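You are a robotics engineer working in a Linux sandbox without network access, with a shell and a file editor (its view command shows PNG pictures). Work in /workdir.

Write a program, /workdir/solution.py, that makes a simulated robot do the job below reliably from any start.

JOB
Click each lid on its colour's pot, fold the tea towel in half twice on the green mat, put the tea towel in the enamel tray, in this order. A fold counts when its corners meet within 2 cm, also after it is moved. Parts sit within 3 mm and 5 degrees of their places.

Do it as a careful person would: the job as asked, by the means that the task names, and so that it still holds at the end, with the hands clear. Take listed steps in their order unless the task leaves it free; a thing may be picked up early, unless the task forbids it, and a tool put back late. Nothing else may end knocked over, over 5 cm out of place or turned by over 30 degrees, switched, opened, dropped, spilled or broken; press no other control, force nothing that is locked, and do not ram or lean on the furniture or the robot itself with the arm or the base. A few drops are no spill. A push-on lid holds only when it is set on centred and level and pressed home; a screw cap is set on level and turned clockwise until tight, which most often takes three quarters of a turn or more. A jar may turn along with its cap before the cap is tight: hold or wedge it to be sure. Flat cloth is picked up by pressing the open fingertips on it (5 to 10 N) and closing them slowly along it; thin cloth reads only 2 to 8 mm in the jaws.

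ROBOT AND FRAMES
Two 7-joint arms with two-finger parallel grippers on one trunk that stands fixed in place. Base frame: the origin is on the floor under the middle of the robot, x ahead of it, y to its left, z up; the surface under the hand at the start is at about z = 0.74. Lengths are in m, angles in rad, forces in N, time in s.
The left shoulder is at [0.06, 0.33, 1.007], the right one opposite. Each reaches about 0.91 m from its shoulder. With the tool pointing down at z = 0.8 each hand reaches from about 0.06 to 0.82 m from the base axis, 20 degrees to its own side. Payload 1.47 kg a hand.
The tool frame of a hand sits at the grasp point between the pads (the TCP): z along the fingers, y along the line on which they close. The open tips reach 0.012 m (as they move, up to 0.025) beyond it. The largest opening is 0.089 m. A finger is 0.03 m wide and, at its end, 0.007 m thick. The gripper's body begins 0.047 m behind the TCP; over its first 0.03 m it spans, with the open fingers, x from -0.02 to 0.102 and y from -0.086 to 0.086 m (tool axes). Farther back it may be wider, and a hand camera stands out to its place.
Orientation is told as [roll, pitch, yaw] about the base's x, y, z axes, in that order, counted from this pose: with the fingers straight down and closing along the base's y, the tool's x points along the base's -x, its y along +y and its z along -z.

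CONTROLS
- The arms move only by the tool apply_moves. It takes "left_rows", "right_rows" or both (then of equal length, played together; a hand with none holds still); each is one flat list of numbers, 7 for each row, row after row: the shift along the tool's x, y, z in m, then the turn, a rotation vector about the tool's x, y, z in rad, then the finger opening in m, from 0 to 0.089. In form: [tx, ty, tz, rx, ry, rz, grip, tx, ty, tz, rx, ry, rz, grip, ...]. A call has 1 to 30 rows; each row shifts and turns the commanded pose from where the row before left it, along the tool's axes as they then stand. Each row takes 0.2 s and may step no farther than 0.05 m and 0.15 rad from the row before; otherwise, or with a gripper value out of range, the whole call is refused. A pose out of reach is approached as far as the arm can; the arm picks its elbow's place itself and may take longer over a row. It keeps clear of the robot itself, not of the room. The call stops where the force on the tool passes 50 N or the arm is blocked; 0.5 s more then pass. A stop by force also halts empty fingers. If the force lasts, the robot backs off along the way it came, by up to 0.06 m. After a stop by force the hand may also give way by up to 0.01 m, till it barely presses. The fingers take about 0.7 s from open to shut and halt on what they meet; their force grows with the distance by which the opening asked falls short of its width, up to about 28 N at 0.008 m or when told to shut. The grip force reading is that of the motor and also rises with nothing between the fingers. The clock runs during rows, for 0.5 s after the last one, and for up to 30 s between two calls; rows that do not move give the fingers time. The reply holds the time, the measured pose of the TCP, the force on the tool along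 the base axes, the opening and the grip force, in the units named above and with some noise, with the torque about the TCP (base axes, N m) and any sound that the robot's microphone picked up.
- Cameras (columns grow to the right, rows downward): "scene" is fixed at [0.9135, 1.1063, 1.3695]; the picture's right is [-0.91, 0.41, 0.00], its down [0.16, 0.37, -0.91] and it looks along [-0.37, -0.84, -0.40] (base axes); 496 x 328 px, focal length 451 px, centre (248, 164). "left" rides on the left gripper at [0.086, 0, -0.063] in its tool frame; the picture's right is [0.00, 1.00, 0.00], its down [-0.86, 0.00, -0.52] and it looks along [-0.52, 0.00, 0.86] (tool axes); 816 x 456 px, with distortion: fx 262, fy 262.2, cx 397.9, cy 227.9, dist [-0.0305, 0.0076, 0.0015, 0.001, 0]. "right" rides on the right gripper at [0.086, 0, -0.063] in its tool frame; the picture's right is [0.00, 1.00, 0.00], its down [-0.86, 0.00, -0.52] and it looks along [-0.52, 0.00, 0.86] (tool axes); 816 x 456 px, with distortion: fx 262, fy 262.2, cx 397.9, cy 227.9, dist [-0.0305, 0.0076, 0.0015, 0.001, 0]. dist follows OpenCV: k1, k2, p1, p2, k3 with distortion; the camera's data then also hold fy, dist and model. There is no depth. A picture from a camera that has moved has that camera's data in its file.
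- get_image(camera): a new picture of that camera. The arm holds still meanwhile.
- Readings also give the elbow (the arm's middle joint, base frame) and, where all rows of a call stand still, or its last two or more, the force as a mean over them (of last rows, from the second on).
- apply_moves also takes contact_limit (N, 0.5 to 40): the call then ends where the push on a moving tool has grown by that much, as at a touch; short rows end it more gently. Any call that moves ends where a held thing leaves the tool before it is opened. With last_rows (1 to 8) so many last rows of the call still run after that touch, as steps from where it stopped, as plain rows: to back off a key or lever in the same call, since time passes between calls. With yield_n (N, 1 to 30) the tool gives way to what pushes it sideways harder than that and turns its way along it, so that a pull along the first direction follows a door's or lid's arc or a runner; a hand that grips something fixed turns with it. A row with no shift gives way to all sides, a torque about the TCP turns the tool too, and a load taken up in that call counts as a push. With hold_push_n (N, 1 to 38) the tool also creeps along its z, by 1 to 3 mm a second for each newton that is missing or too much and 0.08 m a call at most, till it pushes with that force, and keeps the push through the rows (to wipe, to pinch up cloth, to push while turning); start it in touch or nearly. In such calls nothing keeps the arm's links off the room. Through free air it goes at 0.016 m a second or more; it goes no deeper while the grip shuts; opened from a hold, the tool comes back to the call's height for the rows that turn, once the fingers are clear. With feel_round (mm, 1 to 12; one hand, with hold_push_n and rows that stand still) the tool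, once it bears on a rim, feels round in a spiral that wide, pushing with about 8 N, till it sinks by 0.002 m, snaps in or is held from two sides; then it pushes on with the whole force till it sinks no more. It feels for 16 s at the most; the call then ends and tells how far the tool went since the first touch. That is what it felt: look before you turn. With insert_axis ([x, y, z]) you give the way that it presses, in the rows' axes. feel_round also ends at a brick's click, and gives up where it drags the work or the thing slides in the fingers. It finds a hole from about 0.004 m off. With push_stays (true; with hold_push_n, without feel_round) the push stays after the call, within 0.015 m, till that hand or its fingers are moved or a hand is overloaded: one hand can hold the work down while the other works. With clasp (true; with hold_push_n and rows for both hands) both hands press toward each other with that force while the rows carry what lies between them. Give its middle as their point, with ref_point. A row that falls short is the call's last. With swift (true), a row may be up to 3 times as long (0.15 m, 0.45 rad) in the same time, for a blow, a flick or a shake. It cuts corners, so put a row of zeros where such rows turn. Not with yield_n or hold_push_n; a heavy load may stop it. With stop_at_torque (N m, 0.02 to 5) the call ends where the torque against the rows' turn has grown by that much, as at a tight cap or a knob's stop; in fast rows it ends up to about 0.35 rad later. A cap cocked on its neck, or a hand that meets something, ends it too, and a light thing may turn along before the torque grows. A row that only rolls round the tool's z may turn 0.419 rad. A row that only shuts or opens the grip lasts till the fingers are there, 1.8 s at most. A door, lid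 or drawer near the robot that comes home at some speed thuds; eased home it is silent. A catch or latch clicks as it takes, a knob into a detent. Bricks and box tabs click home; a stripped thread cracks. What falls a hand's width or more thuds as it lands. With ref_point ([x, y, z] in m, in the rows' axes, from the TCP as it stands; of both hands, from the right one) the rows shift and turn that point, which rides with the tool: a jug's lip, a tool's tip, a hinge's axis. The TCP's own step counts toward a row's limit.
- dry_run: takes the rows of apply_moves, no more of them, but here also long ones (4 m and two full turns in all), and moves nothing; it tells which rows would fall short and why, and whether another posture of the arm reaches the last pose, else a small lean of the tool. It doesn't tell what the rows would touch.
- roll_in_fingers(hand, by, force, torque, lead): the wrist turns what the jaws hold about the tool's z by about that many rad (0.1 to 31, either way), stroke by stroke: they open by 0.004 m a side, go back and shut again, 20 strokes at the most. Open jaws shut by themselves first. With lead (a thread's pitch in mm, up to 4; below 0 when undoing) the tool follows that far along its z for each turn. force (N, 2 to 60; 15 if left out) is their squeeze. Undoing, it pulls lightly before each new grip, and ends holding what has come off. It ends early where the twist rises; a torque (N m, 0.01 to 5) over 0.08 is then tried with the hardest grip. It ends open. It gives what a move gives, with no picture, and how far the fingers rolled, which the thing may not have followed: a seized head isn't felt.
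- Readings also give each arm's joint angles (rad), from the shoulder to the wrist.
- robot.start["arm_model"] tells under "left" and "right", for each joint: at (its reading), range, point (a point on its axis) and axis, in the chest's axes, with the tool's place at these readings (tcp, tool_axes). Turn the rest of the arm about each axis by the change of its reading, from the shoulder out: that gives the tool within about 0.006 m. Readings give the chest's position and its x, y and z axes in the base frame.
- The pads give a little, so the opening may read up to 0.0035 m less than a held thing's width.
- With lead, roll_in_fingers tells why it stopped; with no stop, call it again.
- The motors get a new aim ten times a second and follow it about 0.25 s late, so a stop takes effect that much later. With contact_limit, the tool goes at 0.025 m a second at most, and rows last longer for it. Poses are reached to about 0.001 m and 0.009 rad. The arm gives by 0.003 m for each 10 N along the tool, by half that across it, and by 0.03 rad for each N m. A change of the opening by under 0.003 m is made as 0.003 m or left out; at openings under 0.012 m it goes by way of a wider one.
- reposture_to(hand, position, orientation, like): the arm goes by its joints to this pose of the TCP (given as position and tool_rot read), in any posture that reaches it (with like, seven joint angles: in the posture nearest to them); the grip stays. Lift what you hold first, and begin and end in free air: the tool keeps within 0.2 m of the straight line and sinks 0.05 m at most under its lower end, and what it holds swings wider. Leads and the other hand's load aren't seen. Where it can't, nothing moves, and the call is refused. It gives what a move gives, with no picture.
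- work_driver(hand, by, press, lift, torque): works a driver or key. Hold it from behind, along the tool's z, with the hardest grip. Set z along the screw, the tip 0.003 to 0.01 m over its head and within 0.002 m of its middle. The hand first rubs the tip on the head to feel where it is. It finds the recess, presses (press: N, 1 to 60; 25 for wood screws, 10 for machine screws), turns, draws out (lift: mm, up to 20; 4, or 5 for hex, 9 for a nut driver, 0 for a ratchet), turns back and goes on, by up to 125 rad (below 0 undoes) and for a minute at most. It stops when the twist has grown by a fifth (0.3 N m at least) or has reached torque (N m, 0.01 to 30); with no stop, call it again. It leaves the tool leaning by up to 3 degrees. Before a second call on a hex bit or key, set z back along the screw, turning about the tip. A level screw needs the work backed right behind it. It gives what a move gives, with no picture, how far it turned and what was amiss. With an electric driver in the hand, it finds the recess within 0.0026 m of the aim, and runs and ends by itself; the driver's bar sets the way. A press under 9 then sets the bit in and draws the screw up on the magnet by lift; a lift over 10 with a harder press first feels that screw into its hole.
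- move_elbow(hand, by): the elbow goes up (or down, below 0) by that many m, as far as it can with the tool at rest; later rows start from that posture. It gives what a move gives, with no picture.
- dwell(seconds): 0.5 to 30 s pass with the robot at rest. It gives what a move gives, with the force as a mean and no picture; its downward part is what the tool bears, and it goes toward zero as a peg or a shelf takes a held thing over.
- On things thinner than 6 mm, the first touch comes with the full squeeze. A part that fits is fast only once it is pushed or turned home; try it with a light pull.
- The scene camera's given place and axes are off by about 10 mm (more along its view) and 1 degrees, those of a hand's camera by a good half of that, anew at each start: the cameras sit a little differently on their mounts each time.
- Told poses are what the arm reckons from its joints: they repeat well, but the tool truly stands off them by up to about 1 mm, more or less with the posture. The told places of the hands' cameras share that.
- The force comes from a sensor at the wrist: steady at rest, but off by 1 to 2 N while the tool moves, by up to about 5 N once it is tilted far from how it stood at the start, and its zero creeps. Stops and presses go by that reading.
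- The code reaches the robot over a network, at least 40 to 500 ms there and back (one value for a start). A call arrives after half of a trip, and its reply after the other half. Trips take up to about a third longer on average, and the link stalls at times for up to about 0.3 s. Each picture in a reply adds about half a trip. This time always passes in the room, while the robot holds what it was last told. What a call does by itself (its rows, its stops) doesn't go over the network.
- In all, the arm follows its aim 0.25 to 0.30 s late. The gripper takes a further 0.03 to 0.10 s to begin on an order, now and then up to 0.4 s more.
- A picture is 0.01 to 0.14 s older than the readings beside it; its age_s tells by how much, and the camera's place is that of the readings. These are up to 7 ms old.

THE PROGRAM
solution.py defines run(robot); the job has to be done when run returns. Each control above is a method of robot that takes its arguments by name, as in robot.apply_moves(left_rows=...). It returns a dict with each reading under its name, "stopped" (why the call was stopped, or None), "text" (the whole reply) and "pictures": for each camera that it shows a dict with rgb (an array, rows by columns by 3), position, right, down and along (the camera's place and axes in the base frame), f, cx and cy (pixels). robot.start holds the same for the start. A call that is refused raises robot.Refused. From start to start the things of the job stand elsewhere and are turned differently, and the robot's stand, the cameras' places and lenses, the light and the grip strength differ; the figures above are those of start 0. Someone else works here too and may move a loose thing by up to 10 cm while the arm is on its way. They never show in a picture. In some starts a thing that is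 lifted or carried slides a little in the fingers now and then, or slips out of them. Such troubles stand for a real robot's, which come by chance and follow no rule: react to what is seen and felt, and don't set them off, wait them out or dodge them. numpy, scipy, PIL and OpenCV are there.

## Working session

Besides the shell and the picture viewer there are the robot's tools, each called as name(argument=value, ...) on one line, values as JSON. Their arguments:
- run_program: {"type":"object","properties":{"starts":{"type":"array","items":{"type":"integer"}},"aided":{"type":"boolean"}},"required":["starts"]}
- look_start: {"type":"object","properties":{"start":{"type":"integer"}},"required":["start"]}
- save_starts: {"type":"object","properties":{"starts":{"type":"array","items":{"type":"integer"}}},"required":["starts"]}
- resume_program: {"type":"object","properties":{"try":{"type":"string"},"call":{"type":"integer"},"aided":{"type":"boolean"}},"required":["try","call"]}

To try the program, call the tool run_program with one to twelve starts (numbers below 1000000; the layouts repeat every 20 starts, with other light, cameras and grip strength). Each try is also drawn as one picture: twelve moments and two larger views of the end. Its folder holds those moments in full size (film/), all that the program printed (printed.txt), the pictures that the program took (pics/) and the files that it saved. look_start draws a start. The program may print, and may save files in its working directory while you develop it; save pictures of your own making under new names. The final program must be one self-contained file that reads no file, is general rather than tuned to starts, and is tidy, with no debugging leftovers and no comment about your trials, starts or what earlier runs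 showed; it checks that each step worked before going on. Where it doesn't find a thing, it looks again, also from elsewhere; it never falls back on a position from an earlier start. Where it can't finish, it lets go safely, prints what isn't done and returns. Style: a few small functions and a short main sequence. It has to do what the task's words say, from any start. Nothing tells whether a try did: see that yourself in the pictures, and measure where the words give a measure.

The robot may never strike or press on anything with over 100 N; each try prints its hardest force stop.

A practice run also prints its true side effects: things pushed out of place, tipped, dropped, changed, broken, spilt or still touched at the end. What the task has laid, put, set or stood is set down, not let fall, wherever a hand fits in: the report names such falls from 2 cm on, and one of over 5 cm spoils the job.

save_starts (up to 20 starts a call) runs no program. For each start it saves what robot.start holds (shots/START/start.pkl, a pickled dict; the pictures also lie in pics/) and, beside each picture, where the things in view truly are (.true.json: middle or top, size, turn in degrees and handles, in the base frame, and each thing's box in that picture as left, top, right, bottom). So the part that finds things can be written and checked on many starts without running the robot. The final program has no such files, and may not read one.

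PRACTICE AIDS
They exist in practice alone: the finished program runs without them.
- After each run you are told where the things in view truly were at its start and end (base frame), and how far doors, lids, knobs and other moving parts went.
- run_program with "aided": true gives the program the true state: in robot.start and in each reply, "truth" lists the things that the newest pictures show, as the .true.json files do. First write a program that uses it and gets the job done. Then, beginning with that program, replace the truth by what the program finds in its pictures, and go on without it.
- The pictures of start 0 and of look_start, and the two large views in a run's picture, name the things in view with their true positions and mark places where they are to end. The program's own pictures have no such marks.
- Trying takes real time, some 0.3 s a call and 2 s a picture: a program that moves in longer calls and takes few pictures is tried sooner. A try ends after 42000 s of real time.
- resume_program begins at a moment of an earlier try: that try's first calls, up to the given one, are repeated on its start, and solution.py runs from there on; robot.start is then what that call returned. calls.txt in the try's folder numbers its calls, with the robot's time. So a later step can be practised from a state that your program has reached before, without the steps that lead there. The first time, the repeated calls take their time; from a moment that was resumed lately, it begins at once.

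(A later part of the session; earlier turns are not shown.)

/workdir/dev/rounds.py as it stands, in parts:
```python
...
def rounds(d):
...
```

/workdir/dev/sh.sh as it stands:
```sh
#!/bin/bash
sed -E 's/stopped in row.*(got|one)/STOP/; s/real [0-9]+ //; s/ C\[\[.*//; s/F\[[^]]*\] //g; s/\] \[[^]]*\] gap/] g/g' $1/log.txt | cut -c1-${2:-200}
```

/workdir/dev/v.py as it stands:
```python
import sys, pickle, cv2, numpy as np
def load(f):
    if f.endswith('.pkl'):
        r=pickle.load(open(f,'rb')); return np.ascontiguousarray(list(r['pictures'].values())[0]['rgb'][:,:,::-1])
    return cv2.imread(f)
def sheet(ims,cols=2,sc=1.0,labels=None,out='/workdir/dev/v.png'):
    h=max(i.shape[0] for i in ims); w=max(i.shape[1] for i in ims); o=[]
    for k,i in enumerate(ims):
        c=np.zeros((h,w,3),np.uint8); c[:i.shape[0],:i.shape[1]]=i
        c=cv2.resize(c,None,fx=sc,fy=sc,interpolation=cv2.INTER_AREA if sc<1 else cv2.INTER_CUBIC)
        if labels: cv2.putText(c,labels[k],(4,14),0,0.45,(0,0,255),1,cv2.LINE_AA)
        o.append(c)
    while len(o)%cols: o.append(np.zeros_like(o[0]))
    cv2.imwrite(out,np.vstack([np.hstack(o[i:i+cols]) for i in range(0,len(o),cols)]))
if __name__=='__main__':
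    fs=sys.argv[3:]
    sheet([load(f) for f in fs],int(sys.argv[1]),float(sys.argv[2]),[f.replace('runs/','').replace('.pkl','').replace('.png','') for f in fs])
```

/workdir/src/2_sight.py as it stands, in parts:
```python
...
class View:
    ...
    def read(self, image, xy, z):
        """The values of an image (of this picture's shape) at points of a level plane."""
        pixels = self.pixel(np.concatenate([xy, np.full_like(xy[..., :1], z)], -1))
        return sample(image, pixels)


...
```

run_program(starts=[160,161,162,163,165,166,167,169,171,174,177,178], aided=true)

```text
start 160: the program ran to its end; ended at 278 s after 126 calls; force stops 0; side effects: none; picture: runs/077_start160/film.png
truly, at the start (base frame, m): pot lid middle [0.307, 0.209, 0.757], turned -90.0 degrees; pot lid middle [0.296, 0.409, 0.757], turned -54.0 degrees; pot lid middle [0.307, 0.147, 0.757], turned -90.0 degrees; pot lid middle [0.307, 0.27, 0.757], turned -90.0 degrees; pot lid middle [0.307, 0.332, 0.757], turned -90.0 degrees; tea towel middle [0.379, -0.346, 0.761], its own corners [[0.412, -0.306, 0.741], [0.424, -0.482, 0.745], [0.39, -0.353, 0.796], [0.312, -0.227, 0.741]], 25% lying open; green mat top [0.5, -0.22, 0.74], turned 90.0 degrees; enamel tray top [0.55, 0.27, 0.753], turned -90.0 degrees; enamel tray middle [0.55, 0.27, 0.761], turned -90.0 degrees; finger paint board middle [0.475, 0.27, 0.744], turned -90.0 degrees; finger paint set middle [0.385, 0.27, 0.769], turned -90.0 degrees; drying rack middle [0.58, 0.615, 0.754], turned -90.0 degrees
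truly, at the end (base frame, m): pot lid middle [0.296, 0.409, 0.757], turned -54.0 degrees; pot lid middle [0.307, 0.147, 0.757], turned -90.0 degrees; pot lid middle [0.307, 0.27, 0.757], turned -90.0 degrees; tea towel middle [0.552, 0.271, 0.758], its own corners [[0.475, 0.373, 0.757], [0.474, 0.375, 0.755], [0.472, 0.373, 0.754], [0.478, 0.374, 0.762]], 25% lying open; green mat top [0.5, -0.22, 0.74], turned 90.0 degrees; enamel tray top [0.55, 0.27, 0.753], turned -90.0 degrees; finger paint set middle [0.385, 0.27, 0.769], turned -90.0 degrees; finger paint board middle [0.475, 0.27, 0.744], turned -90.0 degrees; enamel tray middle [0.55, 0.27, 0.761], turned -90.0 degrees; drying rack middle [0.58, 0.615, 0.754], turned -90.0 degrees

start 161: the program ran to its end; ended at 295 s after 130 calls; force stops 0; side effects: none; picture: runs/077_start161/film.png
truly, at the start (base frame, m): pot lid middle [0.407, 0.208, 0.757], turned -90.0 degrees; pot lid middle [0.39, 0.431, 0.754], turned 35.0 degrees; pot lid middle [0.364, 0.133, 0.754], turned 26.0 degrees; pot lid middle [0.407, 0.27, 0.757], turned -90.0 degrees; pot lid middle [0.407, 0.332, 0.757], turned -90.0 degrees; tea towel middle [0.472, -0.37, 0.763], its own corners [[0.468, -0.334, 0.741], [0.554, -0.488, 0.745], [0.518, -0.411, 0.796], [0.357, -0.278, 0.743]], 25% lying open; green mat top [0.6, -0.22, 0.74], turned 90.0 degrees; enamel tray top [0.65, 0.27, 0.753], turned -90.0 degrees; finger paint set middle [0.485, 0.27, 0.769], turned -90.0 degrees; finger paint board middle [0.575, 0.27, 0.744], turned -90.0 degrees; enamel tray middle [0.65, 0.27, 0.761], turned -90.0 degrees
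truly, at the end (base frame, m): pot lid middle [0.407, 0.208, 0.757], turned -90.0 degrees; pot lid middle [0.39, 0.431, 0.754], turned 35.0 degrees; pot lid middle [0.364, 0.133, 0.754], turned 26.0 degrees; pot lid middle [0.407, 0.27, 0.757], turned -90.0 degrees; pot lid middle [0.407, 0.332, 0.757], turned -90.0 degrees; tea towel middle [0.647, 0.266, 0.762], its own corners [[0.579, 0.369, 0.758], [0.577, 0.358, 0.754], [0.583, 0.379, 0.754], [0.584, 0.37, 0.762]], 23% lying open; green mat top [0.6, -0.22, 0.74], turned 90.0 degrees; enamel tray top [0.65, 0.27, 0.753], turned -90.0 degrees; finger paint set middle [0.485, 0.27, 0.769], turned -90.0 degrees; finger paint board middle [0.575, 0.27, 0.744], turned -90.0 degrees; enamel tray middle [0.65, 0.27, 0.761], turned -90.0 degrees; drying rack middle [0.68, 0.615, 0.754], turned -90.0 degrees
Not done: fold the tea towel twice and put it in the tray (the towel does not lie folded within the tray).

start 162: the program ran to its end; ended at 449 s after 186 calls; force stops 0; side effects: none; picture: runs/077_start162/film.png
truly, at the start (base frame, m): pot lid middle [0.307, 0.159, 0.757], turned -90.0 degrees; pot lid middle [0.283, 0.376, 0.754], turned -48.0 degrees; pot lid middle [0.307, 0.097, 0.757], turned -90.0 degrees; pot lid middle [0.307, 0.22, 0.757], turned -90.0 degrees; pot lid middle [0.307, 0.282, 0.757], turned -90.0 degrees; tea towel middle [0.378, -0.464, 0.759], its own corners [[0.398, -0.408, 0.741], [0.494, -0.561, 0.746], [0.417, -0.503, 0.782], [0.236, -0.368, 0.741]], 30% lying open; green mat top [0.5, -0.27, 0.74], turned 90.0 degrees; enamel tray top [0.55, 0.22, 0.753], turned -90.0 degrees; finger paint set middle [0.385, 0.22, 0.769], turned -90.0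 degrees; finger paint board middle [0.475, 0.22, 0.744], turned -90.0 degrees; enamel tray middle [0.55, 0.22, 0.761], turned -90.0 degrees
truly, at the end (base frame, m): pot lid middle [0.307, 0.159, 0.757], turned -90.0 degrees; pot lid middle [0.283, 0.376, 0.754], turned -48.0 degrees; pot lid middle [0.307, 0.097, 0.757], turned -90.0 degrees; pot lid middle [0.307, 0.22, 0.757], turned -90.0 degrees; pot lid middle [0.307, 0.282, 0.757], turned -90.0 degrees; tea towel middle [0.546, 0.23, 0.759], its own corners [[0.484, 0.33, 0.76], [0.49, 0.309, 0.754], [0.477, 0.331, 0.756], [0.477, 0.329, 0.758]], 26% lying open; green mat top [0.5, -0.27, 0.74], turned 90.0 degrees; enamel tray top [0.55, 0.22, 0.753], turned -90.0 degrees; finger paint set middle [0.385, 0.22, 0.769], turned -90.0 degrees; finger paint board middle [0.475, 0.22, 0.744], turned -90.0 degrees; enamel tray middle [0.55, 0.22, 0.761], turned -90.0 degrees; drying rack middle [0.58, 0.565, 0.754], turned -90.0 degrees

start 163: the program ran to its end; ended at 287 s after 126 calls; force stops 0; side effects: none; picture: runs/077_start163/film.png
truly, at the start (base frame, m): pot lid middle [0.357, 0.209, 0.757], turned -90.0 degrees; pot lid middle [0.337, 0.433, 0.754], turned 119.0 degrees; pot lid middle [0.324, 0.128, 0.755], turned -28.0 degrees; pot lid middle [0.357, 0.27, 0.757], turned -90.0 degrees; pot lid middle [0.357, 0.332, 0.757], turned -90.0 degrees; tea towel middle [0.414, -0.411, 0.76], its own corners [[0.416, -0.376, 0.741], [0.51, -0.512, 0.744], [0.457, -0.446, 0.791], [0.299, -0.308, 0.741]], 28% lying open; green mat top [0.55, -0.22, 0.74], turned 90.0 degrees; enamel tray top [0.6, 0.27, 0.753], turned -90.0 degrees; finger paint set middle [0.435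, 0.27, 0.769], turned -90.0 degrees; finger paint board middle [0.525, 0.27, 0.744], turned -90.0 degrees; enamel tray middle [0.6, 0.27, 0.761], turned -90.0 degrees
truly, at the end (base frame, m): pot lid middle [0.357, 0.209, 0.757], turned -90.0 degrees; pot lid middle [0.337, 0.433, 0.754], turned 119.0 degrees; pot lid middle [0.324, 0.128, 0.755], turned -28.0 degrees; pot lid middle [0.357, 0.27, 0.757], turned -90.0 degrees; pot lid middle [0.357, 0.332, 0.757], turned -90.0 degrees; tea towel middle [0.591, 0.27, 0.763], its own corners [[0.527, 0.373, 0.758], [0.526, 0.365, 0.755], [0.531, 0.38, 0.755], [0.53, 0.371, 0.766]], 24% lying open; green mat top [0.55, -0.22, 0.74], turned 90.0 degrees; enamel tray top [0.6, 0.27, 0.753], turned -90.0 degrees; finger paint set middle [0.435, 0.27, 0.769], turned -90.0 degrees; finger paint board middle [0.525, 0.27, 0.744], turned -90.0 degrees; enamel tray middle [0.6, 0.27, 0.761], turned -90.0 degrees; drying rack middle [0.63, 0.615, 0.754], turned -90.0 degrees

start 165: the program ran to its end; ended at 326 s after 136 calls; force stops 0; side effects: none; picture: runs/077_start165/film.png
truly, at the start (base frame, m): pot lid middle [0.357, 0.259, 0.757], turned -90.0 degrees; pot lid middle [0.332, 0.445, 0.757], turned 28.0 degrees; pot lid middle [0.363, 0.15, 0.754], turned 25.0 degrees; pot lid middle [0.357, 0.32, 0.757], turned -90.0 degrees; pot lid middle [0.357, 0.382, 0.757], turned -90.0 degrees; tea towel middle [0.393, -0.35, 0.759], its own corners [[0.399, -0.3, 0.741], [0.481, -0.451, 0.743], [0.429, -0.399, 0.791], [0.298, -0.243, 0.741]], 29% lying open; green mat top [0.55, -0.17, 0.74], turned 90.0 degrees; enamel tray top [0.6, 0.32, 0.753], turned -90.0 degrees; finger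 paint set middle [0.435, 0.32, 0.769], turned -90.0 degrees; finger paint board middle [0.525, 0.32, 0.744], turned -90.0 degrees; enamel tray middle [0.6, 0.32, 0.761], turned -90.0 degrees
truly, at the end (base frame, m): pot lid middle [0.357, 0.259, 0.757], turned -90.0 degrees; pot lid middle [0.332, 0.445, 0.757], turned 28.0 degrees; pot lid middle [0.363, 0.15, 0.754], turned 25.0 degrees; pot lid middle [0.357, 0.32, 0.757], turned -90.0 degrees; pot lid middle [0.357, 0.382, 0.757], turned -90.0 degrees; tea towel middle [0.602, 0.317, 0.757], its own corners [[0.526, 0.418, 0.76], [0.524, 0.42, 0.756], [0.523, 0.421, 0.754], [0.532, 0.414, 0.771]], 26% lying open; green mat top [0.55, -0.17, 0.74], turned 90.0 degrees; enamel tray top [0.6, 0.32, 0.753], turned -90.0 degrees; finger paint set middle [0.435, 0.32, 0.769], turned -90.0 degrees; finger paint board middle [0.525, 0.32, 0.744], turned -90.0 degrees; enamel tray middle [0.6, 0.32, 0.761], turned -90.0 degrees; drying rack middle [0.63, 0.665, 0.754], turned -90.0 degrees

start 166: the program ran to its end; ended at 565 s after 246 calls; force stops 0; side effects: none; picture: runs/077_start166/film.png
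truly, at the start (base frame, m): pot lid middle [0.307, 0.309, 0.757], turned -90.0 degrees; pot lid middle [0.292, 0.534, 0.755], turned 75.0 degrees; pot lid middle [0.32, 0.232, 0.757], turned 96.0 degrees; pot lid middle [0.307, 0.37, 0.757], turned -90.0 degrees; pot lid middle [0.293, 0.451, 0.757], turned 31.0 degrees; tea towel middle [0.357, -0.312, 0.76], its own corners [[0.37, -0.263, 0.741], [0.459, -0.404, 0.742], [0.392, -0.336, 0.8], [0.237, -0.236, 0.741]], 29% lying open; green mat top [0.5, -0.12, 0.74], turned 90.0 degrees; enamel tray top [0.55, 0.37, 0.753], turned -90.0 degrees; finger paint set middle [0.385, 0.37, 0.769], turned -90.0 degrees; finger paint board middle [0.475, 0.37, 0.744], turned -90.0 degrees; enamel tray middle [0.55, 0.37, 0.761], turned -90.0 degrees; drying rack middle [0.58, 0.715, 0.754], turned -90.0 degrees
truly, at the end (base frame, m): pot lid middle [0.307, 0.309, 0.757], turned -90.0 degrees; pot lid middle [0.292, 0.534, 0.755], turned 75.0 degrees; pot lid middle [0.32, 0.232, 0.757], turned 96.0 degrees; pot lid middle [0.307, 0.37, 0.757], turned -90.0 degrees; pot lid middle [0.293, 0.451, 0.757], turned 31.0 degrees; tea towel middle [0.542, 0.375, 0.762], its own corners [[0.484, 0.478, 0.763], [0.477, 0.476, 0.754], [0.476, 0.481, 0.758], [0.478, 0.475, 0.764]], 22% lying open; green mat top [0.5, -0.12, 0.74], turned 90.0 degrees; enamel tray top [0.55, 0.37, 0.753], turned -90.0 degrees; finger paint set middle [0.385, 0.37, 0.769], turned -90.0 degrees; finger paint board middle [0.475, 0.37, 0.744], turned -90.0 degrees; enamel tray middle [0.55, 0.37, 0.761], turned -90.0 degrees; drying rack middle [0.58, 0.715, 0.754], turned -90.0 degrees
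Not done: fold the tea towel twice and put it in the tray (the towel does not lie folded within the tray).

start 167: the program ran to its end; ended at 386 s after 149 calls; force stops 0; side effects: none; picture: runs/077_start167/film.png
truly, at the start (base frame, m): pot lid middle [0.457, 0.258, 0.757], turned -90.0 degrees; pot lid middle [0.457, 0.443, 0.757], turned -90.0 degrees; pot lid middle [0.426, 0.163, 0.753], turned -18.0 degrees; pot lid middle [0.457, 0.32, 0.757], turned -90.0 degrees; pot lid middle [0.457, 0.382, 0.757], turned -90.0 degrees; tea towel middle [0.53, -0.377, 0.761], its own corners [[0.554, -0.338, 0.741], [0.603, -0.498, 0.742], [0.552, -0.426, 0.784], [0.441, -0.274, 0.741]], 25% lying open; green mat top [0.65, -0.17, 0.74], turned 90.0 degrees; enamel tray top [0.7, 0.32, 0.753], turned -90.0 degrees; finger paint set middle [0.535, 0.32, 0.769], turned -90.0 degrees; finger paint board middle [0.625, 0.32, 0.744], turned -90.0 degrees; enamel tray middle [0.7, 0.32, 0.761], turned -90.0 degrees
truly, at the end (base frame, m): pot lid middle [0.457, 0.258, 0.757], turned -90.0 degrees; pot lid middle [0.457, 0.443, 0.757], turned -90.0 degrees; pot lid middle [0.426, 0.163, 0.753], turned -18.0 degrees; pot lid middle [0.457, 0.32, 0.757], turned -90.0 degrees; pot lid middle [0.457, 0.382, 0.757], turned -90.0 degrees; tea towel middle [0.587, -0.177, 0.742], its own corners [[0.699, 0.053, 0.745], [0.689, -0.365, 0.745], [0.465, -0.409, 0.741], [0.423, 0.009, 0.755]], 87% lying open; green mat top [0.65, -0.17, 0.74], turned 90.0 degrees; enamel tray top [0.7, 0.32, 0.753], turned -90.0 degrees; enamel tray middle [0.7, 0.32, 0.761], turned -90.0 degrees; finger paint board middle [0.625, 0.32, 0.744], turned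 -90.0 degrees; finger paint set middle [0.535, 0.32, 0.769], turned -90.0 degrees
Not done: fold the tea towel twice and put it in the tray (the towel could not be spread out).

start 169: the program ran to its end; ended at 604 s after 250 calls; force stops 0; side effects: none; picture: runs/077_start169/film.png
truly, at the start (base frame, m): pot lid middle [0.407, 0.109, 0.757], turned -90.0 degrees; pot lid middle [0.407, 0.293, 0.757], turned -90.0 degrees; pot lid middle [0.382, 0.009, 0.754], turned -22.0 degrees; pot lid middle [0.407, 0.17, 0.757], turned -90.0 degrees; pot lid middle [0.407, 0.232, 0.757], turned -90.0 degrees; tea towel middle [0.476, -0.511, 0.762], its own corners [[0.499, -0.46, 0.741], [0.525, -0.644, 0.743], [0.503, -0.571, 0.791], [0.409, -0.383, 0.741]], 27% lying open; green mat top [0.6, -0.32, 0.74], turned 90.0 degrees; enamel tray top [0.65, 0.17, 0.753], turned -90.0 degrees; finger paint set middle [0.485, 0.17, 0.769], turned -90.0 degrees; finger paint board middle [0.575, 0.17, 0.744], turned -90.0 degrees; enamel tray middle [0.65, 0.17, 0.761], turned -90.0 degrees
truly, at the end (base frame, m): pot lid middle [0.407, 0.109, 0.757], turned -90.0 degrees; pot lid middle [0.407, 0.293, 0.757], turned -90.0 degrees; pot lid middle [0.382, 0.009, 0.754], turned -22.0 degrees; pot lid middle [0.407, 0.17, 0.757], turned -90.0 degrees; pot lid middle [0.407, 0.232, 0.757], turned -90.0 degrees; tea towel middle [0.643, 0.167, 0.759], its own corners [[0.568, 0.281, 0.754], [0.583, 0.26, 0.768], [0.574, 0.27, 0.767], [0.583, 0.247, 0.762]], 25% lying open; green mat top [0.6, -0.32, 0.74], turned 90.0 degrees; enamel tray top [0.65, 0.17, 0.753], turned -90.0 degrees; finger paint set middle [0.485, 0.17, 0.769], turned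 -90.0 degrees; finger paint board middle [0.575, 0.17, 0.744], turned -90.0 degrees; enamel tray middle [0.65, 0.17, 0.761], turned -90.0 degrees; drying rack middle [0.68, 0.515, 0.754], turned -90.0 degrees

start 171: the program ran to its end; ended at 396 s after 176 calls; force stops 0; side effects: none; picture: runs/077_start171/film.png
truly, at the start (base frame, m): pot lid middle [0.357, 0.309, 0.757], turned -90.0 degrees; pot lid middle [0.315, 0.496, 0.754], turned -57.0 degrees; pot lid middle [0.318, 0.23, 0.755], turned -134.0 degrees; pot lid middle [0.357, 0.37, 0.757], turned -90.0 degrees; pot lid middle [0.357, 0.432, 0.757], turned -90.0 degrees; tea towel middle [0.414, -0.301, 0.761], its own corners [[0.448, -0.252, 0.741], [0.478, -0.428, 0.743], [0.388, -0.431, 0.749], [0.339, -0.179, 0.741]], 31% lying open; green mat top [0.55, -0.12, 0.74], turned 90.0 degrees; enamel tray top [0.6, 0.37, 0.753], turned -90.0 degrees; finger paint set middle [0.435, 0.37, 0.769], turned -90.0 degrees; finger paint board middle [0.525, 0.37, 0.744], turned -90.0 degrees; enamel tray middle [0.6, 0.37, 0.761], turned -90.0 degrees
truly, at the end (base frame, m): pot lid middle [0.357, 0.309, 0.757], turned -90.0 degrees; pot lid middle [0.315, 0.496, 0.754], turned -57.0 degrees; pot lid middle [0.318, 0.23, 0.755], turned -134.0 degrees; pot lid middle [0.357, 0.37, 0.757], turned -90.0 degrees; pot lid middle [0.357, 0.432, 0.757], turned -90.0 degrees; tea towel middle [0.602, 0.368, 0.757], its own corners [[0.534, 0.471, 0.762], [0.539, 0.455, 0.754], [0.522, 0.472, 0.76], [0.526, 0.469, 0.764]], 26% lying open; green mat top [0.55, -0.12, 0.74], turned 90.0 degrees; enamel tray top [0.6, 0.37, 0.753], turned -90.0 degrees; finger paint set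 middle [0.435, 0.37, 0.769], turned -90.0 degrees; finger paint board middle [0.525, 0.37, 0.744], turned -90.0 degrees; enamel tray middle [0.6, 0.37, 0.761], turned -90.0 degrees; drying rack middle [0.63, 0.715, 0.754], turned -90.0 degrees

start 174: the program ran to its end; ended at 283 s after 127 calls; force stops 0; side effects: none; picture: runs/077_start174/film.png
truly, at the start (base frame, m): pot lid middle [0.557, 0.258, 0.757], turned -90.0 degrees; pot lid middle [0.554, 0.477, 0.757], turned 95.0 degrees; pot lid middle [0.557, 0.197, 0.757], turned -90.0 degrees; pot lid middle [0.557, 0.32, 0.757], turned -90.0 degrees; pot lid middle [0.557, 0.382, 0.757], turned -90.0 degrees; tea towel middle [0.632, -0.327, 0.759], its own corners [[0.641, -0.279, 0.741], [0.734, -0.42, 0.744], [0.678, -0.372, 0.801], [0.514, -0.228, 0.741]], 30% lying open; green mat top [0.75, -0.17, 0.74], turned 90.0 degrees; enamel tray top [0.8, 0.32, 0.753], turned -90.0 degrees; finger paint set middle [0.635, 0.32, 0.769], turned -90.0 degrees
truly, at the end (base frame, m): pot lid middle [0.557, 0.258, 0.757], turned -90.0 degrees; pot lid middle [0.554, 0.477, 0.757], turned 95.0 degrees; pot lid middle [0.557, 0.197, 0.757], turned -90.0 degrees; pot lid middle [0.557, 0.32, 0.757], turned -90.0 degrees; pot lid middle [0.557, 0.382, 0.757], turned -90.0 degrees; tea towel middle [0.787, 0.327, 0.763], its own corners [[0.698, 0.408, 0.76], [0.698, 0.404, 0.754], [0.697, 0.406, 0.757], [0.697, 0.406, 0.759]], 23% lying open; green mat top [0.75, -0.17, 0.74], turned 90.0 degrees; enamel tray top [0.8, 0.32, 0.753], turned -90.0 degrees; finger paint set middle [0.635, 0.32, 0.769], turned -90.0 degrees; finger paint board middle [0.725, 0.32, 0.744],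 turned -90.0 degrees; enamel tray middle [0.8, 0.32, 0.761], turned -90.0 degrees; drying rack middle [0.83, 0.665, 0.754], turned -90.0 degrees
Not done: fold the tea towel twice and put it in the tray (the towel does not lie folded within the tray).

start 177: the program ran to its end; ended at 381 s after 176 calls; force stops 0; side effects: none; picture: runs/077_start177/film.png
truly, at the start (base frame, m): pot lid middle [0.257, 0.208, 0.757], turned -90.0 degrees; pot lid middle [0.261, 0.44, 0.754], turned -105.0 degrees; pot lid middle [0.247, 0.117, 0.757], turned 129.0 degrees; pot lid middle [0.257, 0.27, 0.757], turned -90.0 degrees; pot lid middle [0.257, 0.332, 0.757], turned -90.0 degrees; tea towel middle [0.331, -0.399, 0.759], its own corners [[0.323, -0.362, 0.741], [0.451, -0.472, 0.743], [0.372, -0.424, 0.793], [0.21, -0.346, 0.741]], 25% lying open; green mat top [0.45, -0.22, 0.74], turned 90.0 degrees; enamel tray top [0.5, 0.27, 0.753], turned -90.0 degrees; finger paint set middle [0.335, 0.27, 0.769], turned -90.0 degrees; finger paint board middle [0.425, 0.27, 0.744], turned -90.0 degrees; enamel tray middle [0.5, 0.27, 0.761], turned -90.0 degrees; drying rack middle [0.53, 0.615, 0.754], turned -90.0 degrees
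truly, at the end (base frame, m): pot lid middle [0.257, 0.208, 0.757], turned -90.0 degrees; pot lid middle [0.261, 0.44, 0.754], turned -105.0 degrees; pot lid middle [0.247, 0.117, 0.757], turned 129.0 degrees; pot lid middle [0.257, 0.27, 0.757], turned -90.0 degrees; pot lid middle [0.257, 0.332, 0.757], turned -90.0 degrees; tea towel middle [0.504, 0.268, 0.757], its own corners [[0.435, 0.372, 0.762], [0.427, 0.369, 0.754], [0.428, 0.372, 0.756], [0.431, 0.367, 0.763]], 26% lying open; green mat top [0.45, -0.22, 0.74], turned 90.0 degrees; enamel tray top [0.5, 0.27, 0.753], turned -90.0 degrees; finger paint set middle [0.335, 0.27, 0.769], turned -90.0 degrees; finger paint board middle [0.425, 0.27, 0.744], turned -90.0 degrees; enamel tray middle [0.5, 0.27, 0.761], turned -90.0 degrees; drying rack middle [0.53, 0.615, 0.754], turned -90.0 degrees

start 178: the program ran to its end; ended at 289 s after 132 calls; force stops 0; side effects: none; picture: runs/077_start178/film.png
truly, at the start (base frame, m): pot lid middle [0.307, 0.308, 0.757], turned -90.0 degrees; pot lid middle [0.277, 0.537, 0.753], turned -146.0 degrees; pot lid middle [0.3, 0.203, 0.755], turned 114.0 degrees; pot lid middle [0.307, 0.37, 0.757], turned -90.0 degrees; pot lid middle [0.307, 0.432, 0.757], turned -90.0 degrees; tea towel middle [0.359, -0.274, 0.76], its own corners [[0.36, -0.244, 0.746], [0.451, -0.369, 0.744], [0.39, -0.311, 0.795], [0.26, -0.183, 0.741]], 25% lying open; green mat top [0.5, -0.12, 0.74], turned 90.0 degrees; enamel tray top [0.55, 0.37, 0.753], turned -90.0 degrees; finger paint set middle [0.385, 0.37, 0.769], turned -90.0 degrees; finger paint board middle [0.475, 0.37, 0.744], turned -90.0 degrees; enamel tray middle [0.55, 0.37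, 0.761], turned -90.0 degrees; drying rack middle [0.58, 0.715, 0.754], turned -90.0 degrees
truly, at the end (base frame, m): pot lid middle [0.307, 0.308, 0.757], turned -90.0 degrees; pot lid middle [0.277, 0.537, 0.753], turned -146.0 degrees; pot lid middle [0.3, 0.203, 0.755], turned 114.0 degrees; pot lid middle [0.307, 0.37, 0.757], turned -90.0 degrees; pot lid middle [0.307, 0.432, 0.757], turned -90.0 degrees; tea towel middle [0.552, 0.372, 0.757], its own corners [[0.481, 0.475, 0.762], [0.474, 0.472, 0.754], [0.475, 0.475, 0.76], [0.477, 0.471, 0.762]], 26% lying open; green mat top [0.5, -0.12, 0.74], turned 90.0 degrees; enamel tray top [0.55, 0.37, 0.753], turned -90.0 degrees; finger paint set middle [0.385, 0.37, 0.769], turned -90.0 degrees; finger paint board middle [0.475, 0.37, 0.744], turned -90.0 degrees; enamel tray middle [0.55, 0.37, 0.761], turned -90.0 degrees; drying rack middle [0.58, 0.715, 0.754], turned -90.0 degrees
```

```bash
cd /workdir; cp -r src dev/src_077; python3 dev/cv.py runs/077_start1?? | grep -v "take_overhang\|turn_over_end\|hand_over"; python3 - <<'EOF'
import sys,glob
sys.argv=['x']; __name__='y'
exec(open('/workdir/dev/rounds.py').read())
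for d in sorted(glob.glob('/workdir/runs/077_start*')): print(d[-3:], ' '.join(a or '-' for n,a in rounds(d.split('/')[-1])))
EOF
```

```text
== runs/077_start160 [3, 0, 1, 2]
  flat z [2 8 1 1] edges [315, 433, 313, 437]
  fold_first     L F-N (  2, -4, 16)  R F-N (  2,  1,  0) z [ 1 17  1  1]
  slide_to_edge  L F-N (  2, -5, 16)  R F-N (  2,  1,  1) z [ 1 17 -7 -8]
  fold_second    (  3, -2,  7) ( -1, -3, 12) (  0, -5, 13) z0 1 max 13
  slide_to_edge  ( -1, -5,  8) ( -3, -2, 17) ( -5, -3, 18) z0 -7 max 18
  lower_into     ( -3, -1, -5) ( -4,  1, -7) ( -6, -1, -8) z0 22 max 10
  lay_in_tray    ( -3, -1, -5) ( -4,  1, -7) ( -6, -1, -8) z0 22 max 10
== runs/077_start161 [3, 0, 1, 2]
  flat z [1 2 1 1] edges [313, 428, 314, 437]
  fold_first     L F-N (  3, -1,  8)  R F-N (  1,  8,  2) z [ 2 10  3  1]
  slide_to_edge  L F-N (  3, -2,  8)  R F-N (  2,  6,  9) z [ 3 11  3 -6]
  fold_second    (  3, -1,  7) (  0,-11, 10) ( -2, -4,  9) z0 1 max 14
  slide_to_edge  ( -1, -6,  5) (-13, -5, 11) ( -5, -2, 11) z0 -9 max 17
  lower_into     ( -5, -1, -4) ( -7,-12, -8) ( -1,  9, -8) z0 22 max 21
  MISHAP lay_in_tray the towel does not lie folded within the tray ( -5, -1, -4) ( -7,-12, -8) ( -1,  9, -8) z0 22 max 21
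== runs/077_start162 [0, 3, 2, 1]
  flat z [ 1  1  6 19] edges [313, 434, 305, 426]
  fold_first     L F-N (  5, -2,  1)  R F-N ( 19,-19, 12) z [ 1  2 13  1]
  slide_to_edge  L F-N (  4, -2,  1)  R F-N ( 13,-24, 14) z [  1   2   2 -12]
  fold_second    (  4, -1,  1) (  3, -5,  3) (-19,-27, 20) z0 1 max 39
  slide_to_edge  ( -2, -3, -1) ( -6, -2,  2) (-28, 15, 25) z0 -6 max 40
  lower_into     ( -7, -1, -2) ( -7,  1, -4) (  6,-21, -6) z0 20 max 25
  lay_in_tray    ( -7, -1, -2) ( -7,  1, -4) (  6,-21, -6) z0 20 max 25
== runs/077_start163 [3, 0, 1, 2]
  flat z [4 8 3 1] edges [311, 427, 316, 436]
  fold_first     L F-N (  1,  0, 13)  R F-N (  2,  8,  4) z [ 1 14  5  1]
  slide_to_edge  L F-N (  1,  0, 12)  R F-N (  2,  5, 13) z [  1  13   3 -10]
  fold_second    (  2,  1,  6) ( -1,-10, 10) ( -2, -4, 12) z0 1 max 14
  slide_to_edge  (  1, -6, 12) (-10, -5, 17) ( -5, -4, 19) z0 -10 max 20
  lower_into     ( -3,  2, -8) ( -4, -6,-11) (  1,  9,-11) z0 26 max 15
  lay_in_tray    ( -3,  2, -8) ( -4, -6,-11) (  1,  9,-11) z0 26 max 15
== runs/077_start165 [3, 0, 1, 2]
  flat z [10  1  1  1] edges [310, 432, 311, 431]
  fold_first     L F-N (  4, -1,  6)  R F-N (  1,  1,  1) z [1 7 2 1]
  slide_to_edge  L F-N (  4, -1,  5)  R F-N (  0,  0,  4) z [ 1  6 -4 -8]
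  fold_second    (  4, -1,  3) (  0,  0,  9) ( -1, -1, 11) z0 1 max 11
  slide_to_edge  (  1, -9,  5) (  2,-10, 15) (  0, -9, 17) z0 -15 max 19
  lower_into     ( -6,  4,-11) ( -8,  6,-15) ( -9,  7,-17) z0 31 max 20
  lay_in_tray    ( -6,  4,-11) ( -8,  6,-15) ( -9,  7,-17) z0 31 max 20
== runs/077_start166 [0, 3, 2, 1]
  flat z [ 1 18  3  5] edges [305, 429, 315, 434]
  fold_first     L F-N ( -3,-10, 17)  R F-N (  4, -4,  9) z [ 3 20 10  1]
  slide_to_edge  L F-N ( -4,-10, 17)  R F-N (  5, -6,  9) z [ 3 20  4 -5]
  fold_second    (  2, -7,  1) (  1, -3,  9) ( -5, -9, 13) z0 3 max 16
  slide_to_edge  ( -7, -3,  2) ( -3, -3, 11) ( -9,  2, 15) z0 -4 max 17
  lower_into     ( -6, -3,  1) ( -8,  3, -5) ( -7, -2, -9) z0 23 max 11
  MISHAP lay_in_tray the towel does not lie folded within the tray ( -6, -3,  1) ( -8,  3, -5) ( -7, -2, -9) z0 23 max 11
== runs/077_start167 no fold
== runs/077_start169 [1, 2, 3, 0]
  flat z [ 8  2 18  5] edges [310, 424, 308, 429]
  fold_first     L F-N (  3,  9,  1)  R F-N ( -4, 17, 20) z [ 5  6 21  1]
  slide_to_edge  L F-N (  4,  8,  1)  R F-N ( -4, 13, 30) z [  5   6  20 -10]
  fold_second    (  2,  7,  2) (-10,-17,  5) ( -3, -1, 27) z0 4 max 28
  slide_to_edge  (  6, -4,  1) (-19,  6,  9) ( -1, -4, 32) z0 -9 max 32
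  lower_into     ( -9, 10, -1) (  0,-13, -6) (-15, 21,-14) z0 28 max 38
  lay_in_tray    ( -9, 10, -1) (  0,-13, -6) (-15, 21,-14) z0 28 max 38
== runs/077_start171 [0, 3, 2, 1]
  flat z [ 1  1  8 14] edges [313, 433, 302, 425]
  fold_first     L F-N (  5, -1,  1)  R F-N ( 16,-15, 14) z [ 1  2 15  1]
  slide_to_edge  L F-N (  5, -1,  1)  R F-N ( 13,-19, 19) z [  1   2   8 -11]
  fold_second    (  4, -1,  0) (  3, -2,  2) (-12,-22, 19) z0 1 max 32
  slide_to_edge  ( -1, -4, -2) ( -3, -4,  1) (-23,  9, 24) z0 -6 max 36
  lower_into     ( -8, -2,  2) (-12,  1, -2) (  5,-16, -8) z0 22 max 24
  lay_in_tray    ( -8, -2,  2) (-12,  1, -2) (  5,-16, -8) z0 22 max 24
== runs/077_start174 [0, 3, 2, 1]
  flat z [1 1 6 1] edges [312, 435, 311, 433]
  fold_first     L F-N (  1, -5,  2)  R F-N (  0, -2,  5) z [1 3 6 1]
  slide_to_edge  L F-N (  1, -5,  2)  R F-N (  0, -4,  5) z [ 1  3  0 -5]
  fold_second    (  1, -4,  1) ( -1, -5,  3) ( -1, -8,  6) z0 1 max 10
  slide_to_edge  ( -5, -1,  1) ( -7, -1,  4) (-10, -3,  9) z0 -9 max 13
  lower_into     ( -1, -2, -1) ( -1, -2, -3) (  0, -4, -6) z0 20 max 7
  MISHAP lay_in_tray the towel does not lie folded within the tray ( -1, -2, -1) ( -1, -2, -3) (  0, -4, -6) z0 20 max 7
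== runs/077_start177 [0, 3, 2, 1]
  flat z [1 2 1 1] edges [312, 427, 314, 434]
  fold_first     L F-N (  2, -9,  4)  R F-N (  0, -3,  2) z [1 5 3 1]
  slide_to_edge  L F-N (  1, -9,  4)  R F-N (  1, -3,  2) z [ 1  5 -5 -7]
  fold_second    (  1, -7,  1) (  0, -5,  8) ( -1, -9, 11) z0 1 max 14
  slide_to_edge  ( -8, -2,  3) ( -6, -5, 12) (-10, -4, 14) z0 -10 max 17
  lower_into     ( -4, -5,  1) ( -7,  0, -6) ( -8, -3, -8) z0 22 max 11
  lay_in_tray    ( -4, -5,  1) ( -7,  0, -6) ( -8, -3, -8) z0 22 max 11
== runs/077_start178 [0, 3, 2, 1]
  flat z [ 1 14  3  4] edges [311, 429, 310, 435]
  fold_first     L F-N ( -1, -7, 12)  R F-N (  1, -1, 11) z [ 3 15 14  3]
  slide_to_edge  L F-N ( -1, -7, 12)  R F-N (  3, -4,  8) z [ 3 15  2 -6]
  fold_second    (  2, -4,  0) (  1, -1,  5) ( -5, -5, 10) z0 2 max 12
  slide_to_edge  ( -4, -2,  0) ( -2, -3,  4) ( -5,  2, 12) z0 -6 max 13
  lower_into     ( -4, -4,  0) ( -6,  0, -2) ( -7, -3, -8) z0 22 max 11
  lay_in_tray    ( -4, -4,  0) ( -6,  0, -2) ( -7, -3, -8) z0 22 max 11
160 D L1 L1 L-1 SS -
161 D L1 L1 L-1 SS -
162 D L1 L1 L-1 SS S S - L1 L-1 SS -
163 D L1 L1 L-1 SS -
165 D L1 L1 L1 L-1 SS -
166 D L1 L1 L-1 SS S S - L1x L1 SS S S - L1 L-1 SS -
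167 D L1 L1 L1 D L1 L1x D L1 L1 L1x D L1 L1
169 D L1 L1 L1 D L1 L1 L-1 SS S S - L1 L-1x L1 L-1 SS -
171 D L1 L1 L1 L-1 L-1 L-1 L1 L-1 SS -
174 D L1 L1 L-1 SS -
177 D L1 L-1 SS S S - L1 L-1 SS -
178 D L1 L1 L-1 SS -
```

```bash
cd /workdir; python3 dev/crop.py 4 1 runs/077_start{160,161,162,163,165,166,169,171,174,177,178}
```

```text
(no output)
```

View /workdir/dev/v.png

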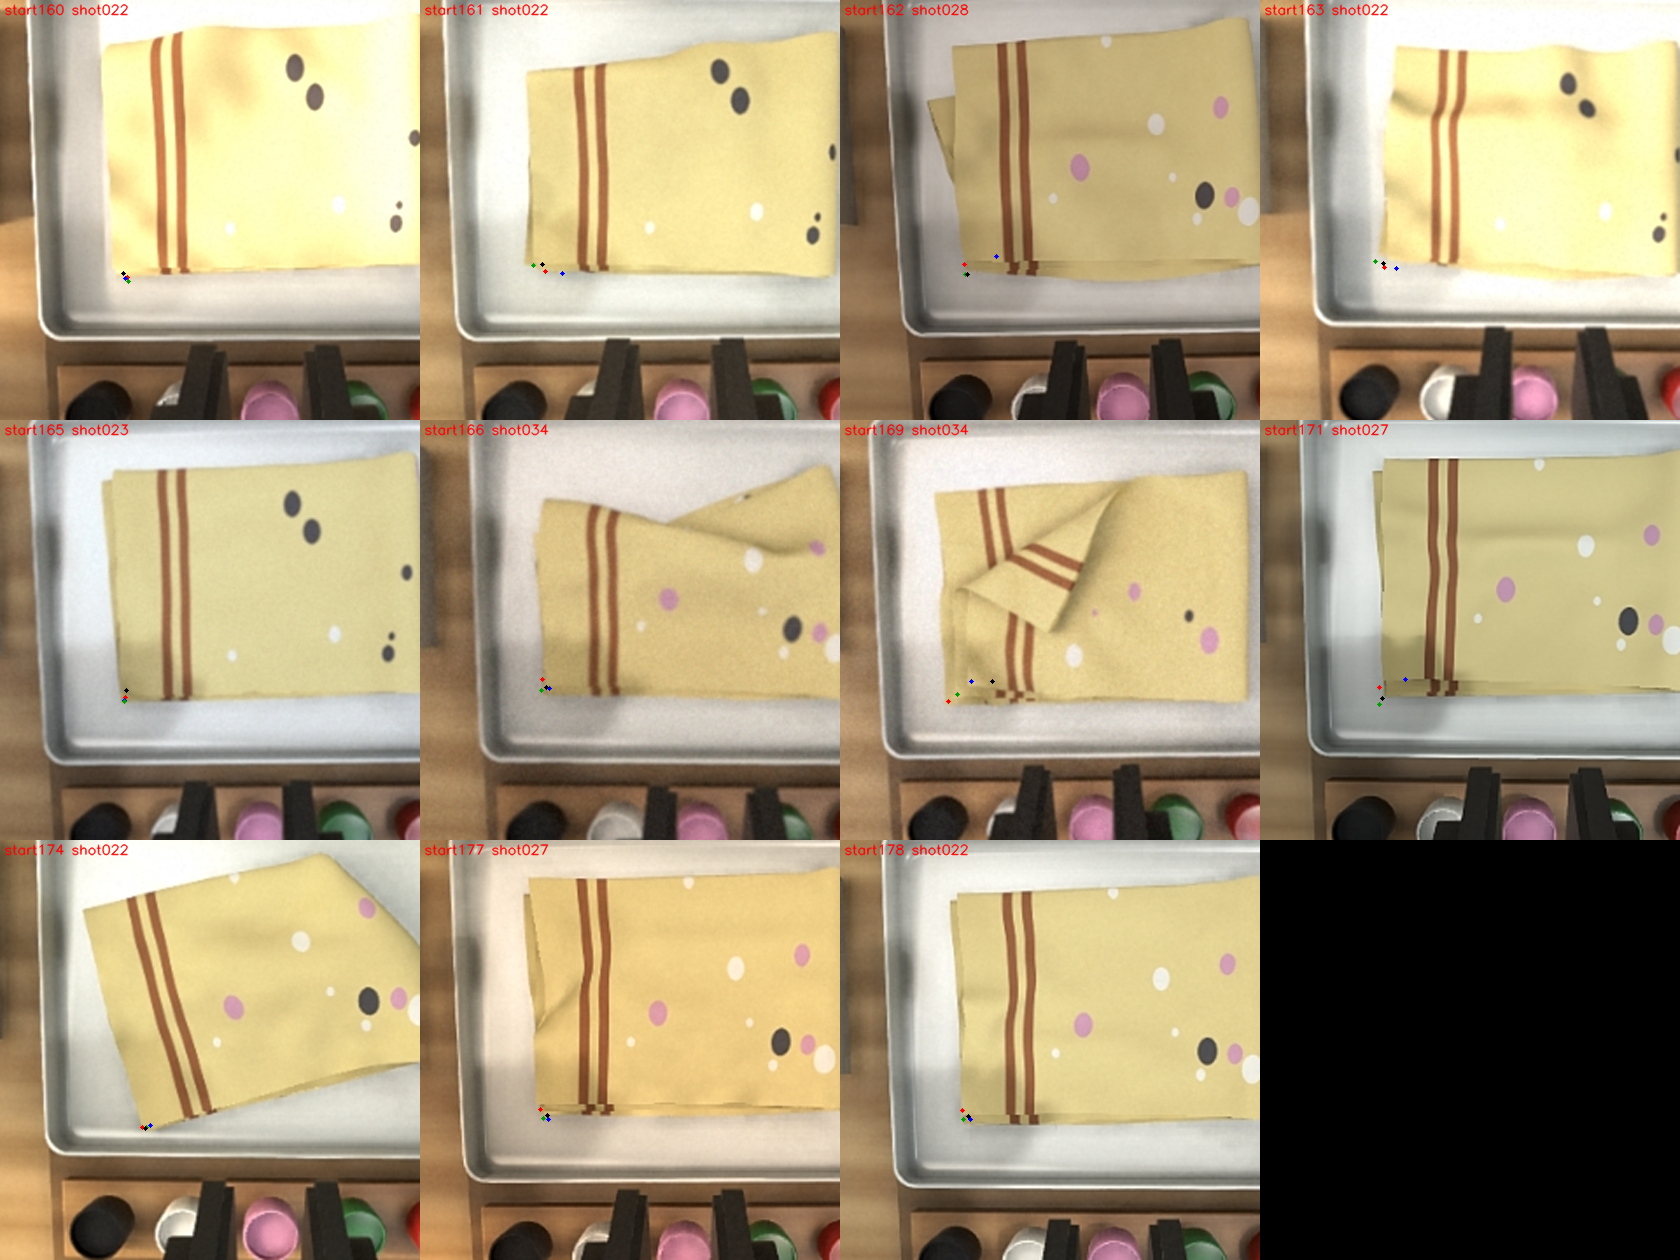

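```bash
cd /workdir; fs=""; for s in 160 161 163 165 166 169 174 177 178; do fs="$fs $(ls runs/077_start$s/shot*.pkl | tail -2 | head -1)"; done; python3 dev/v.py 3 0.7 $fs; ls runs/077_start174 runs/077_start174/film | head -60; dev/sh.sh runs/077_start174 | tail -32
```

```text
runs/077_start174:
calls.txt
film
film.png
log.txt
pics
printed.txt
shot001_left.pkl
shot002_right.pkl
shot003_left.pkl
shot004_right.pkl
shot005_left.pkl
shot006_right.pkl
shot007_left.pkl
shot008_right.pkl
shot009_right.pkl
shot010_right.pkl
shot011_right.pkl
shot012_right.pkl
shot013_right.pkl
shot014_right.pkl
shot015_right.pkl
shot016_right.pkl
shot017_right.pkl
shot018_right.pkl
shot019_right.pkl
shot020_left.pkl
shot021_left.pkl
shot022_left.pkl
solution.py

runs/077_start174/film:
00_0s.png
01_16s.png
02_38s.png
03_56s.png
04_75s.png
05_100s.png
06_129s.png
07_154s.png
08_188s.png
09_212s.png
10_251s.png
11_283s.png
  #108 t=240.7 r [0.6578, -0.5544, 0.8466] g 0.0745 0.0   D[5, 6, 13, 3, 8, 9] Z[-9, 0, -5, -8]
  #109 t=242.4 r [0.6609, -0.5109, 0.75] g 0.0745 0.1   D[5, 6, 13, 3, 8, 9] Z[-9, 0, -5, -8]
  #110 t=243.8 r [0.6589, -0.5103, 0.7809] g 0.0745 0.0   D[4, 4, 10, 2, 6, 6] Z[19, 25, 22, 21]
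  #111 t=246.1 r [0.6598, -0.5396, 0.7662] g 0.0043 28.1   D[5, 3, 11, 2, 8, 5] Z[24, 30, 29, 27]
< take_overhang None
> hand_over 0.6593
  #112 t=251.4 r [0.6021, -0.0355, 1.0288] g 0.0043 28.6   D[6, 7, 14, 1, 7, 8] Z[304, 298, 302, 302]
  #113 t=253.9 l [0.6008, 0.099, 1.1049] g 0.0600 0.1   D[6, 6, 14, 2, 8, 8] Z[304, 298, 302, 302]
  #114 t=256.2 l [0.6006, 0.0158, 1.0137] g 0.0600 0.1   D[6, 6, 14, 2, 8, 8] Z[304, 298, 302, 302]
  #115 t=264.0 l [0.6013, 0.0184, 1.0153] g 0.0049 18.3   D[6, 7, 14, 1, 7, 8] Z[304, 298, 302, 302]
  #116 t=265.0 r [0.6023, -0.0361, 1.0287] g 0.0203 0.1   D[4, 7, 14, 3, 7, 11] Z[302, 296, 299, 301]
  #117 t=266.3 r [0.601, -0.0816, 1.071] g 0.0203 0.1   D[4, 7, 14, 3, 7, 10] Z[301, 295, 298, 300]
  #118 t=267.9 r [0.3495, -0.4695, 1.0496] g 0.0203 0.1   D[4, 7, 13, 3, 6, 10] Z[301, 295, 298, 299]
< hand_over None
> lower_into ([0.7998, 0.3179], [-0.0027, 1.0], 0.2966, 0.2303)
  #119 t=271.1 l [0.744, 0.2039, 1.0366] g 0.0049 18.3   D[4, 7, 16, 5, 9, 12] Z[278, 264, 269, 274]
  #120 shot021_left [[0.703, 0.188, 1.018], [0.703, 0.195, 1.004], [0.703, 0.19, 1.009], [0.703, 0.188, 1.014]] open 0.09 d [4, 7, 15, 5, 9, 12]
> find_tray 
< find_tray None
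  #121 t=274.2 l [0.7455, 0.3812, 0.8242] g 0.0049 18.0   D[3, 8, 16, 5, 8, 13] Z[70, 54, 62, 67]
  #122 t=276.6 l [0.7433, 0.4088, 0.7885] g 0.0052 19.4 {'contact_limit': 6}  D[4, 14, 19, 3, 8, 16] Z[35, 16, 28, 31]
  #123 t=277.6 l [0.743, 0.4093, 0.7874] g 0.0165 0.1   D[4, 10, 14, 1, 6, 11] Z[30, 16, 26, 27]
  #124 t=279.6 l [0.7439, 0.44, 0.8353] g 0.0165 0.0   D[2, 3, 7, 2, 3, 5] Z[20, 14, 17, 19]
< lower_into None
  #125 t=281.1 l [0.6991, 0.3236, 0.9833] g 0.0165 0.0   D[2, 3, 7, 2, 3, 5] Z[20, 14, 17, 19]
  #126 shot022_left [[0.698, 0.408, 0.76], [0.698, 0.404, 0.754], [0.697, 0.406, 0.757], [0.697, 0.406, 0.759]] open 0.23 d [2, 3, 7, 2, 3, 5]
> find_tray 
< find_tray ([0.8009, 0.3148], [0.0002, 1.0], 0.2999, 0.2321)
> folded <(343, 2)>, 0.2165, 0.0250
< folded None
! MISHAP lay_in_tray the towel does not lie folded within the tray
  #127 t=282.9 l [0.7106, 0.3207, 0.9879] g 0.0165 0.1 r [0.3504, -0.4701, 1.0497] g 0.0203 0.1   D[2, 3, 7, 2, 3, 5] Z[20, 14, 17, 19]
```

View /workdir/dev/v.png

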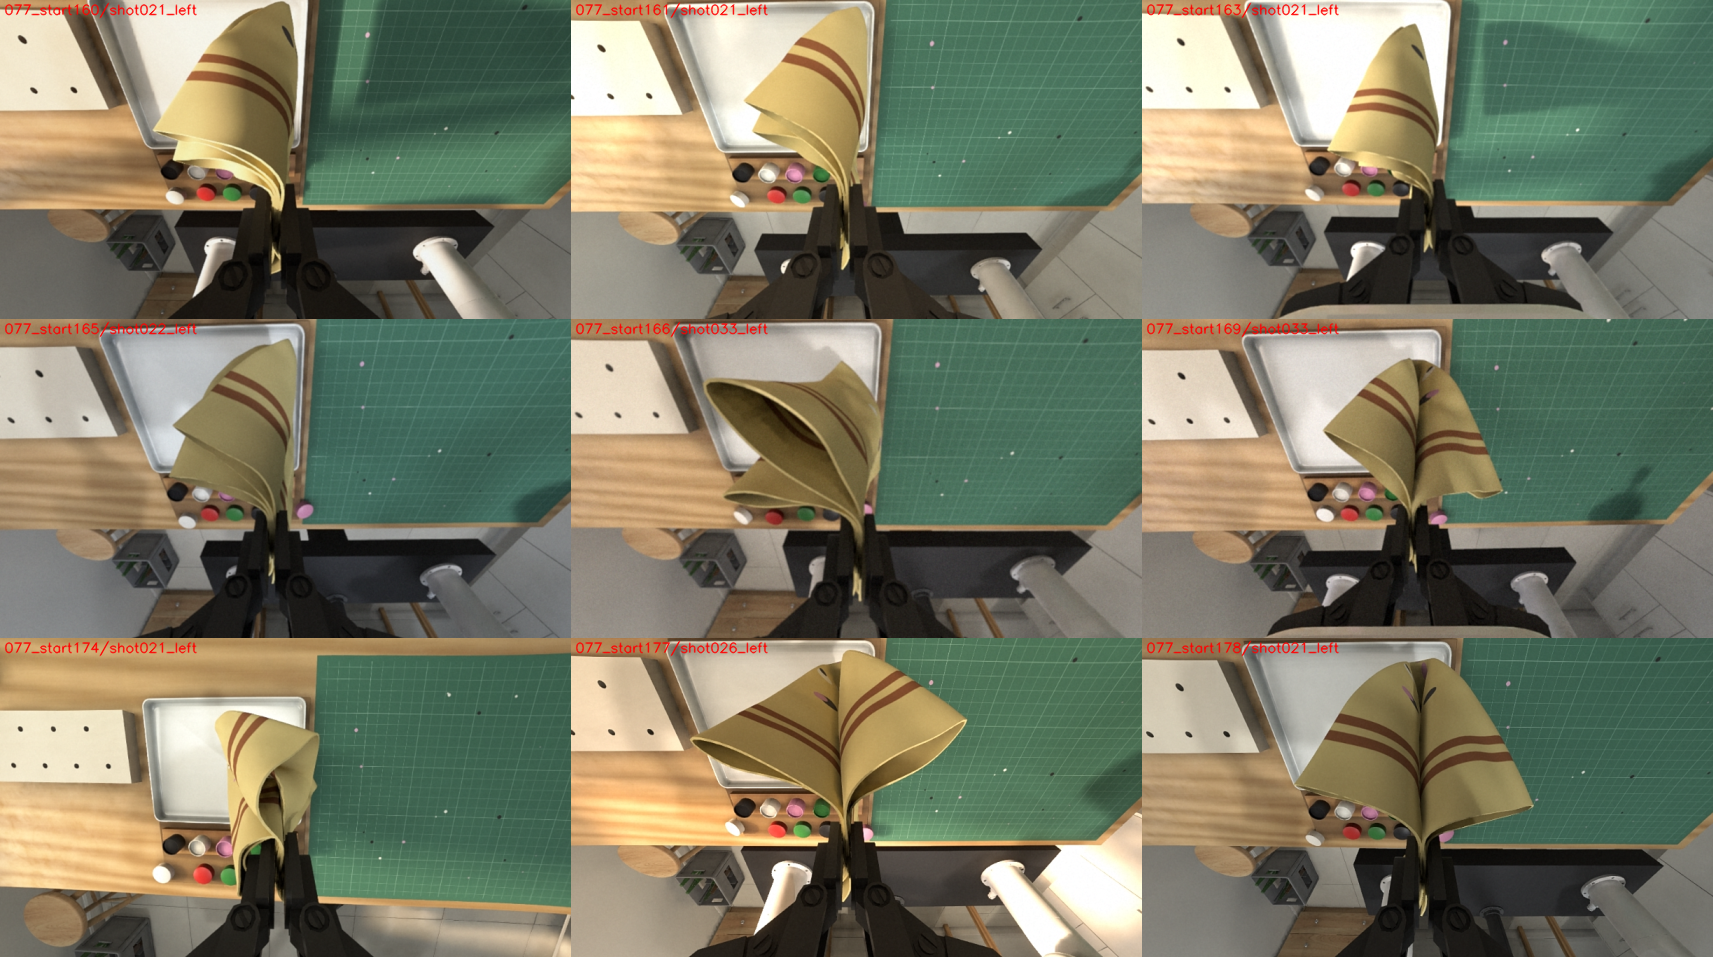

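```bash
cd /workdir; python3 dev/rounds.py 8 0.0027 077_start167 077_start169 077_start166
```

```text
(no output)
```

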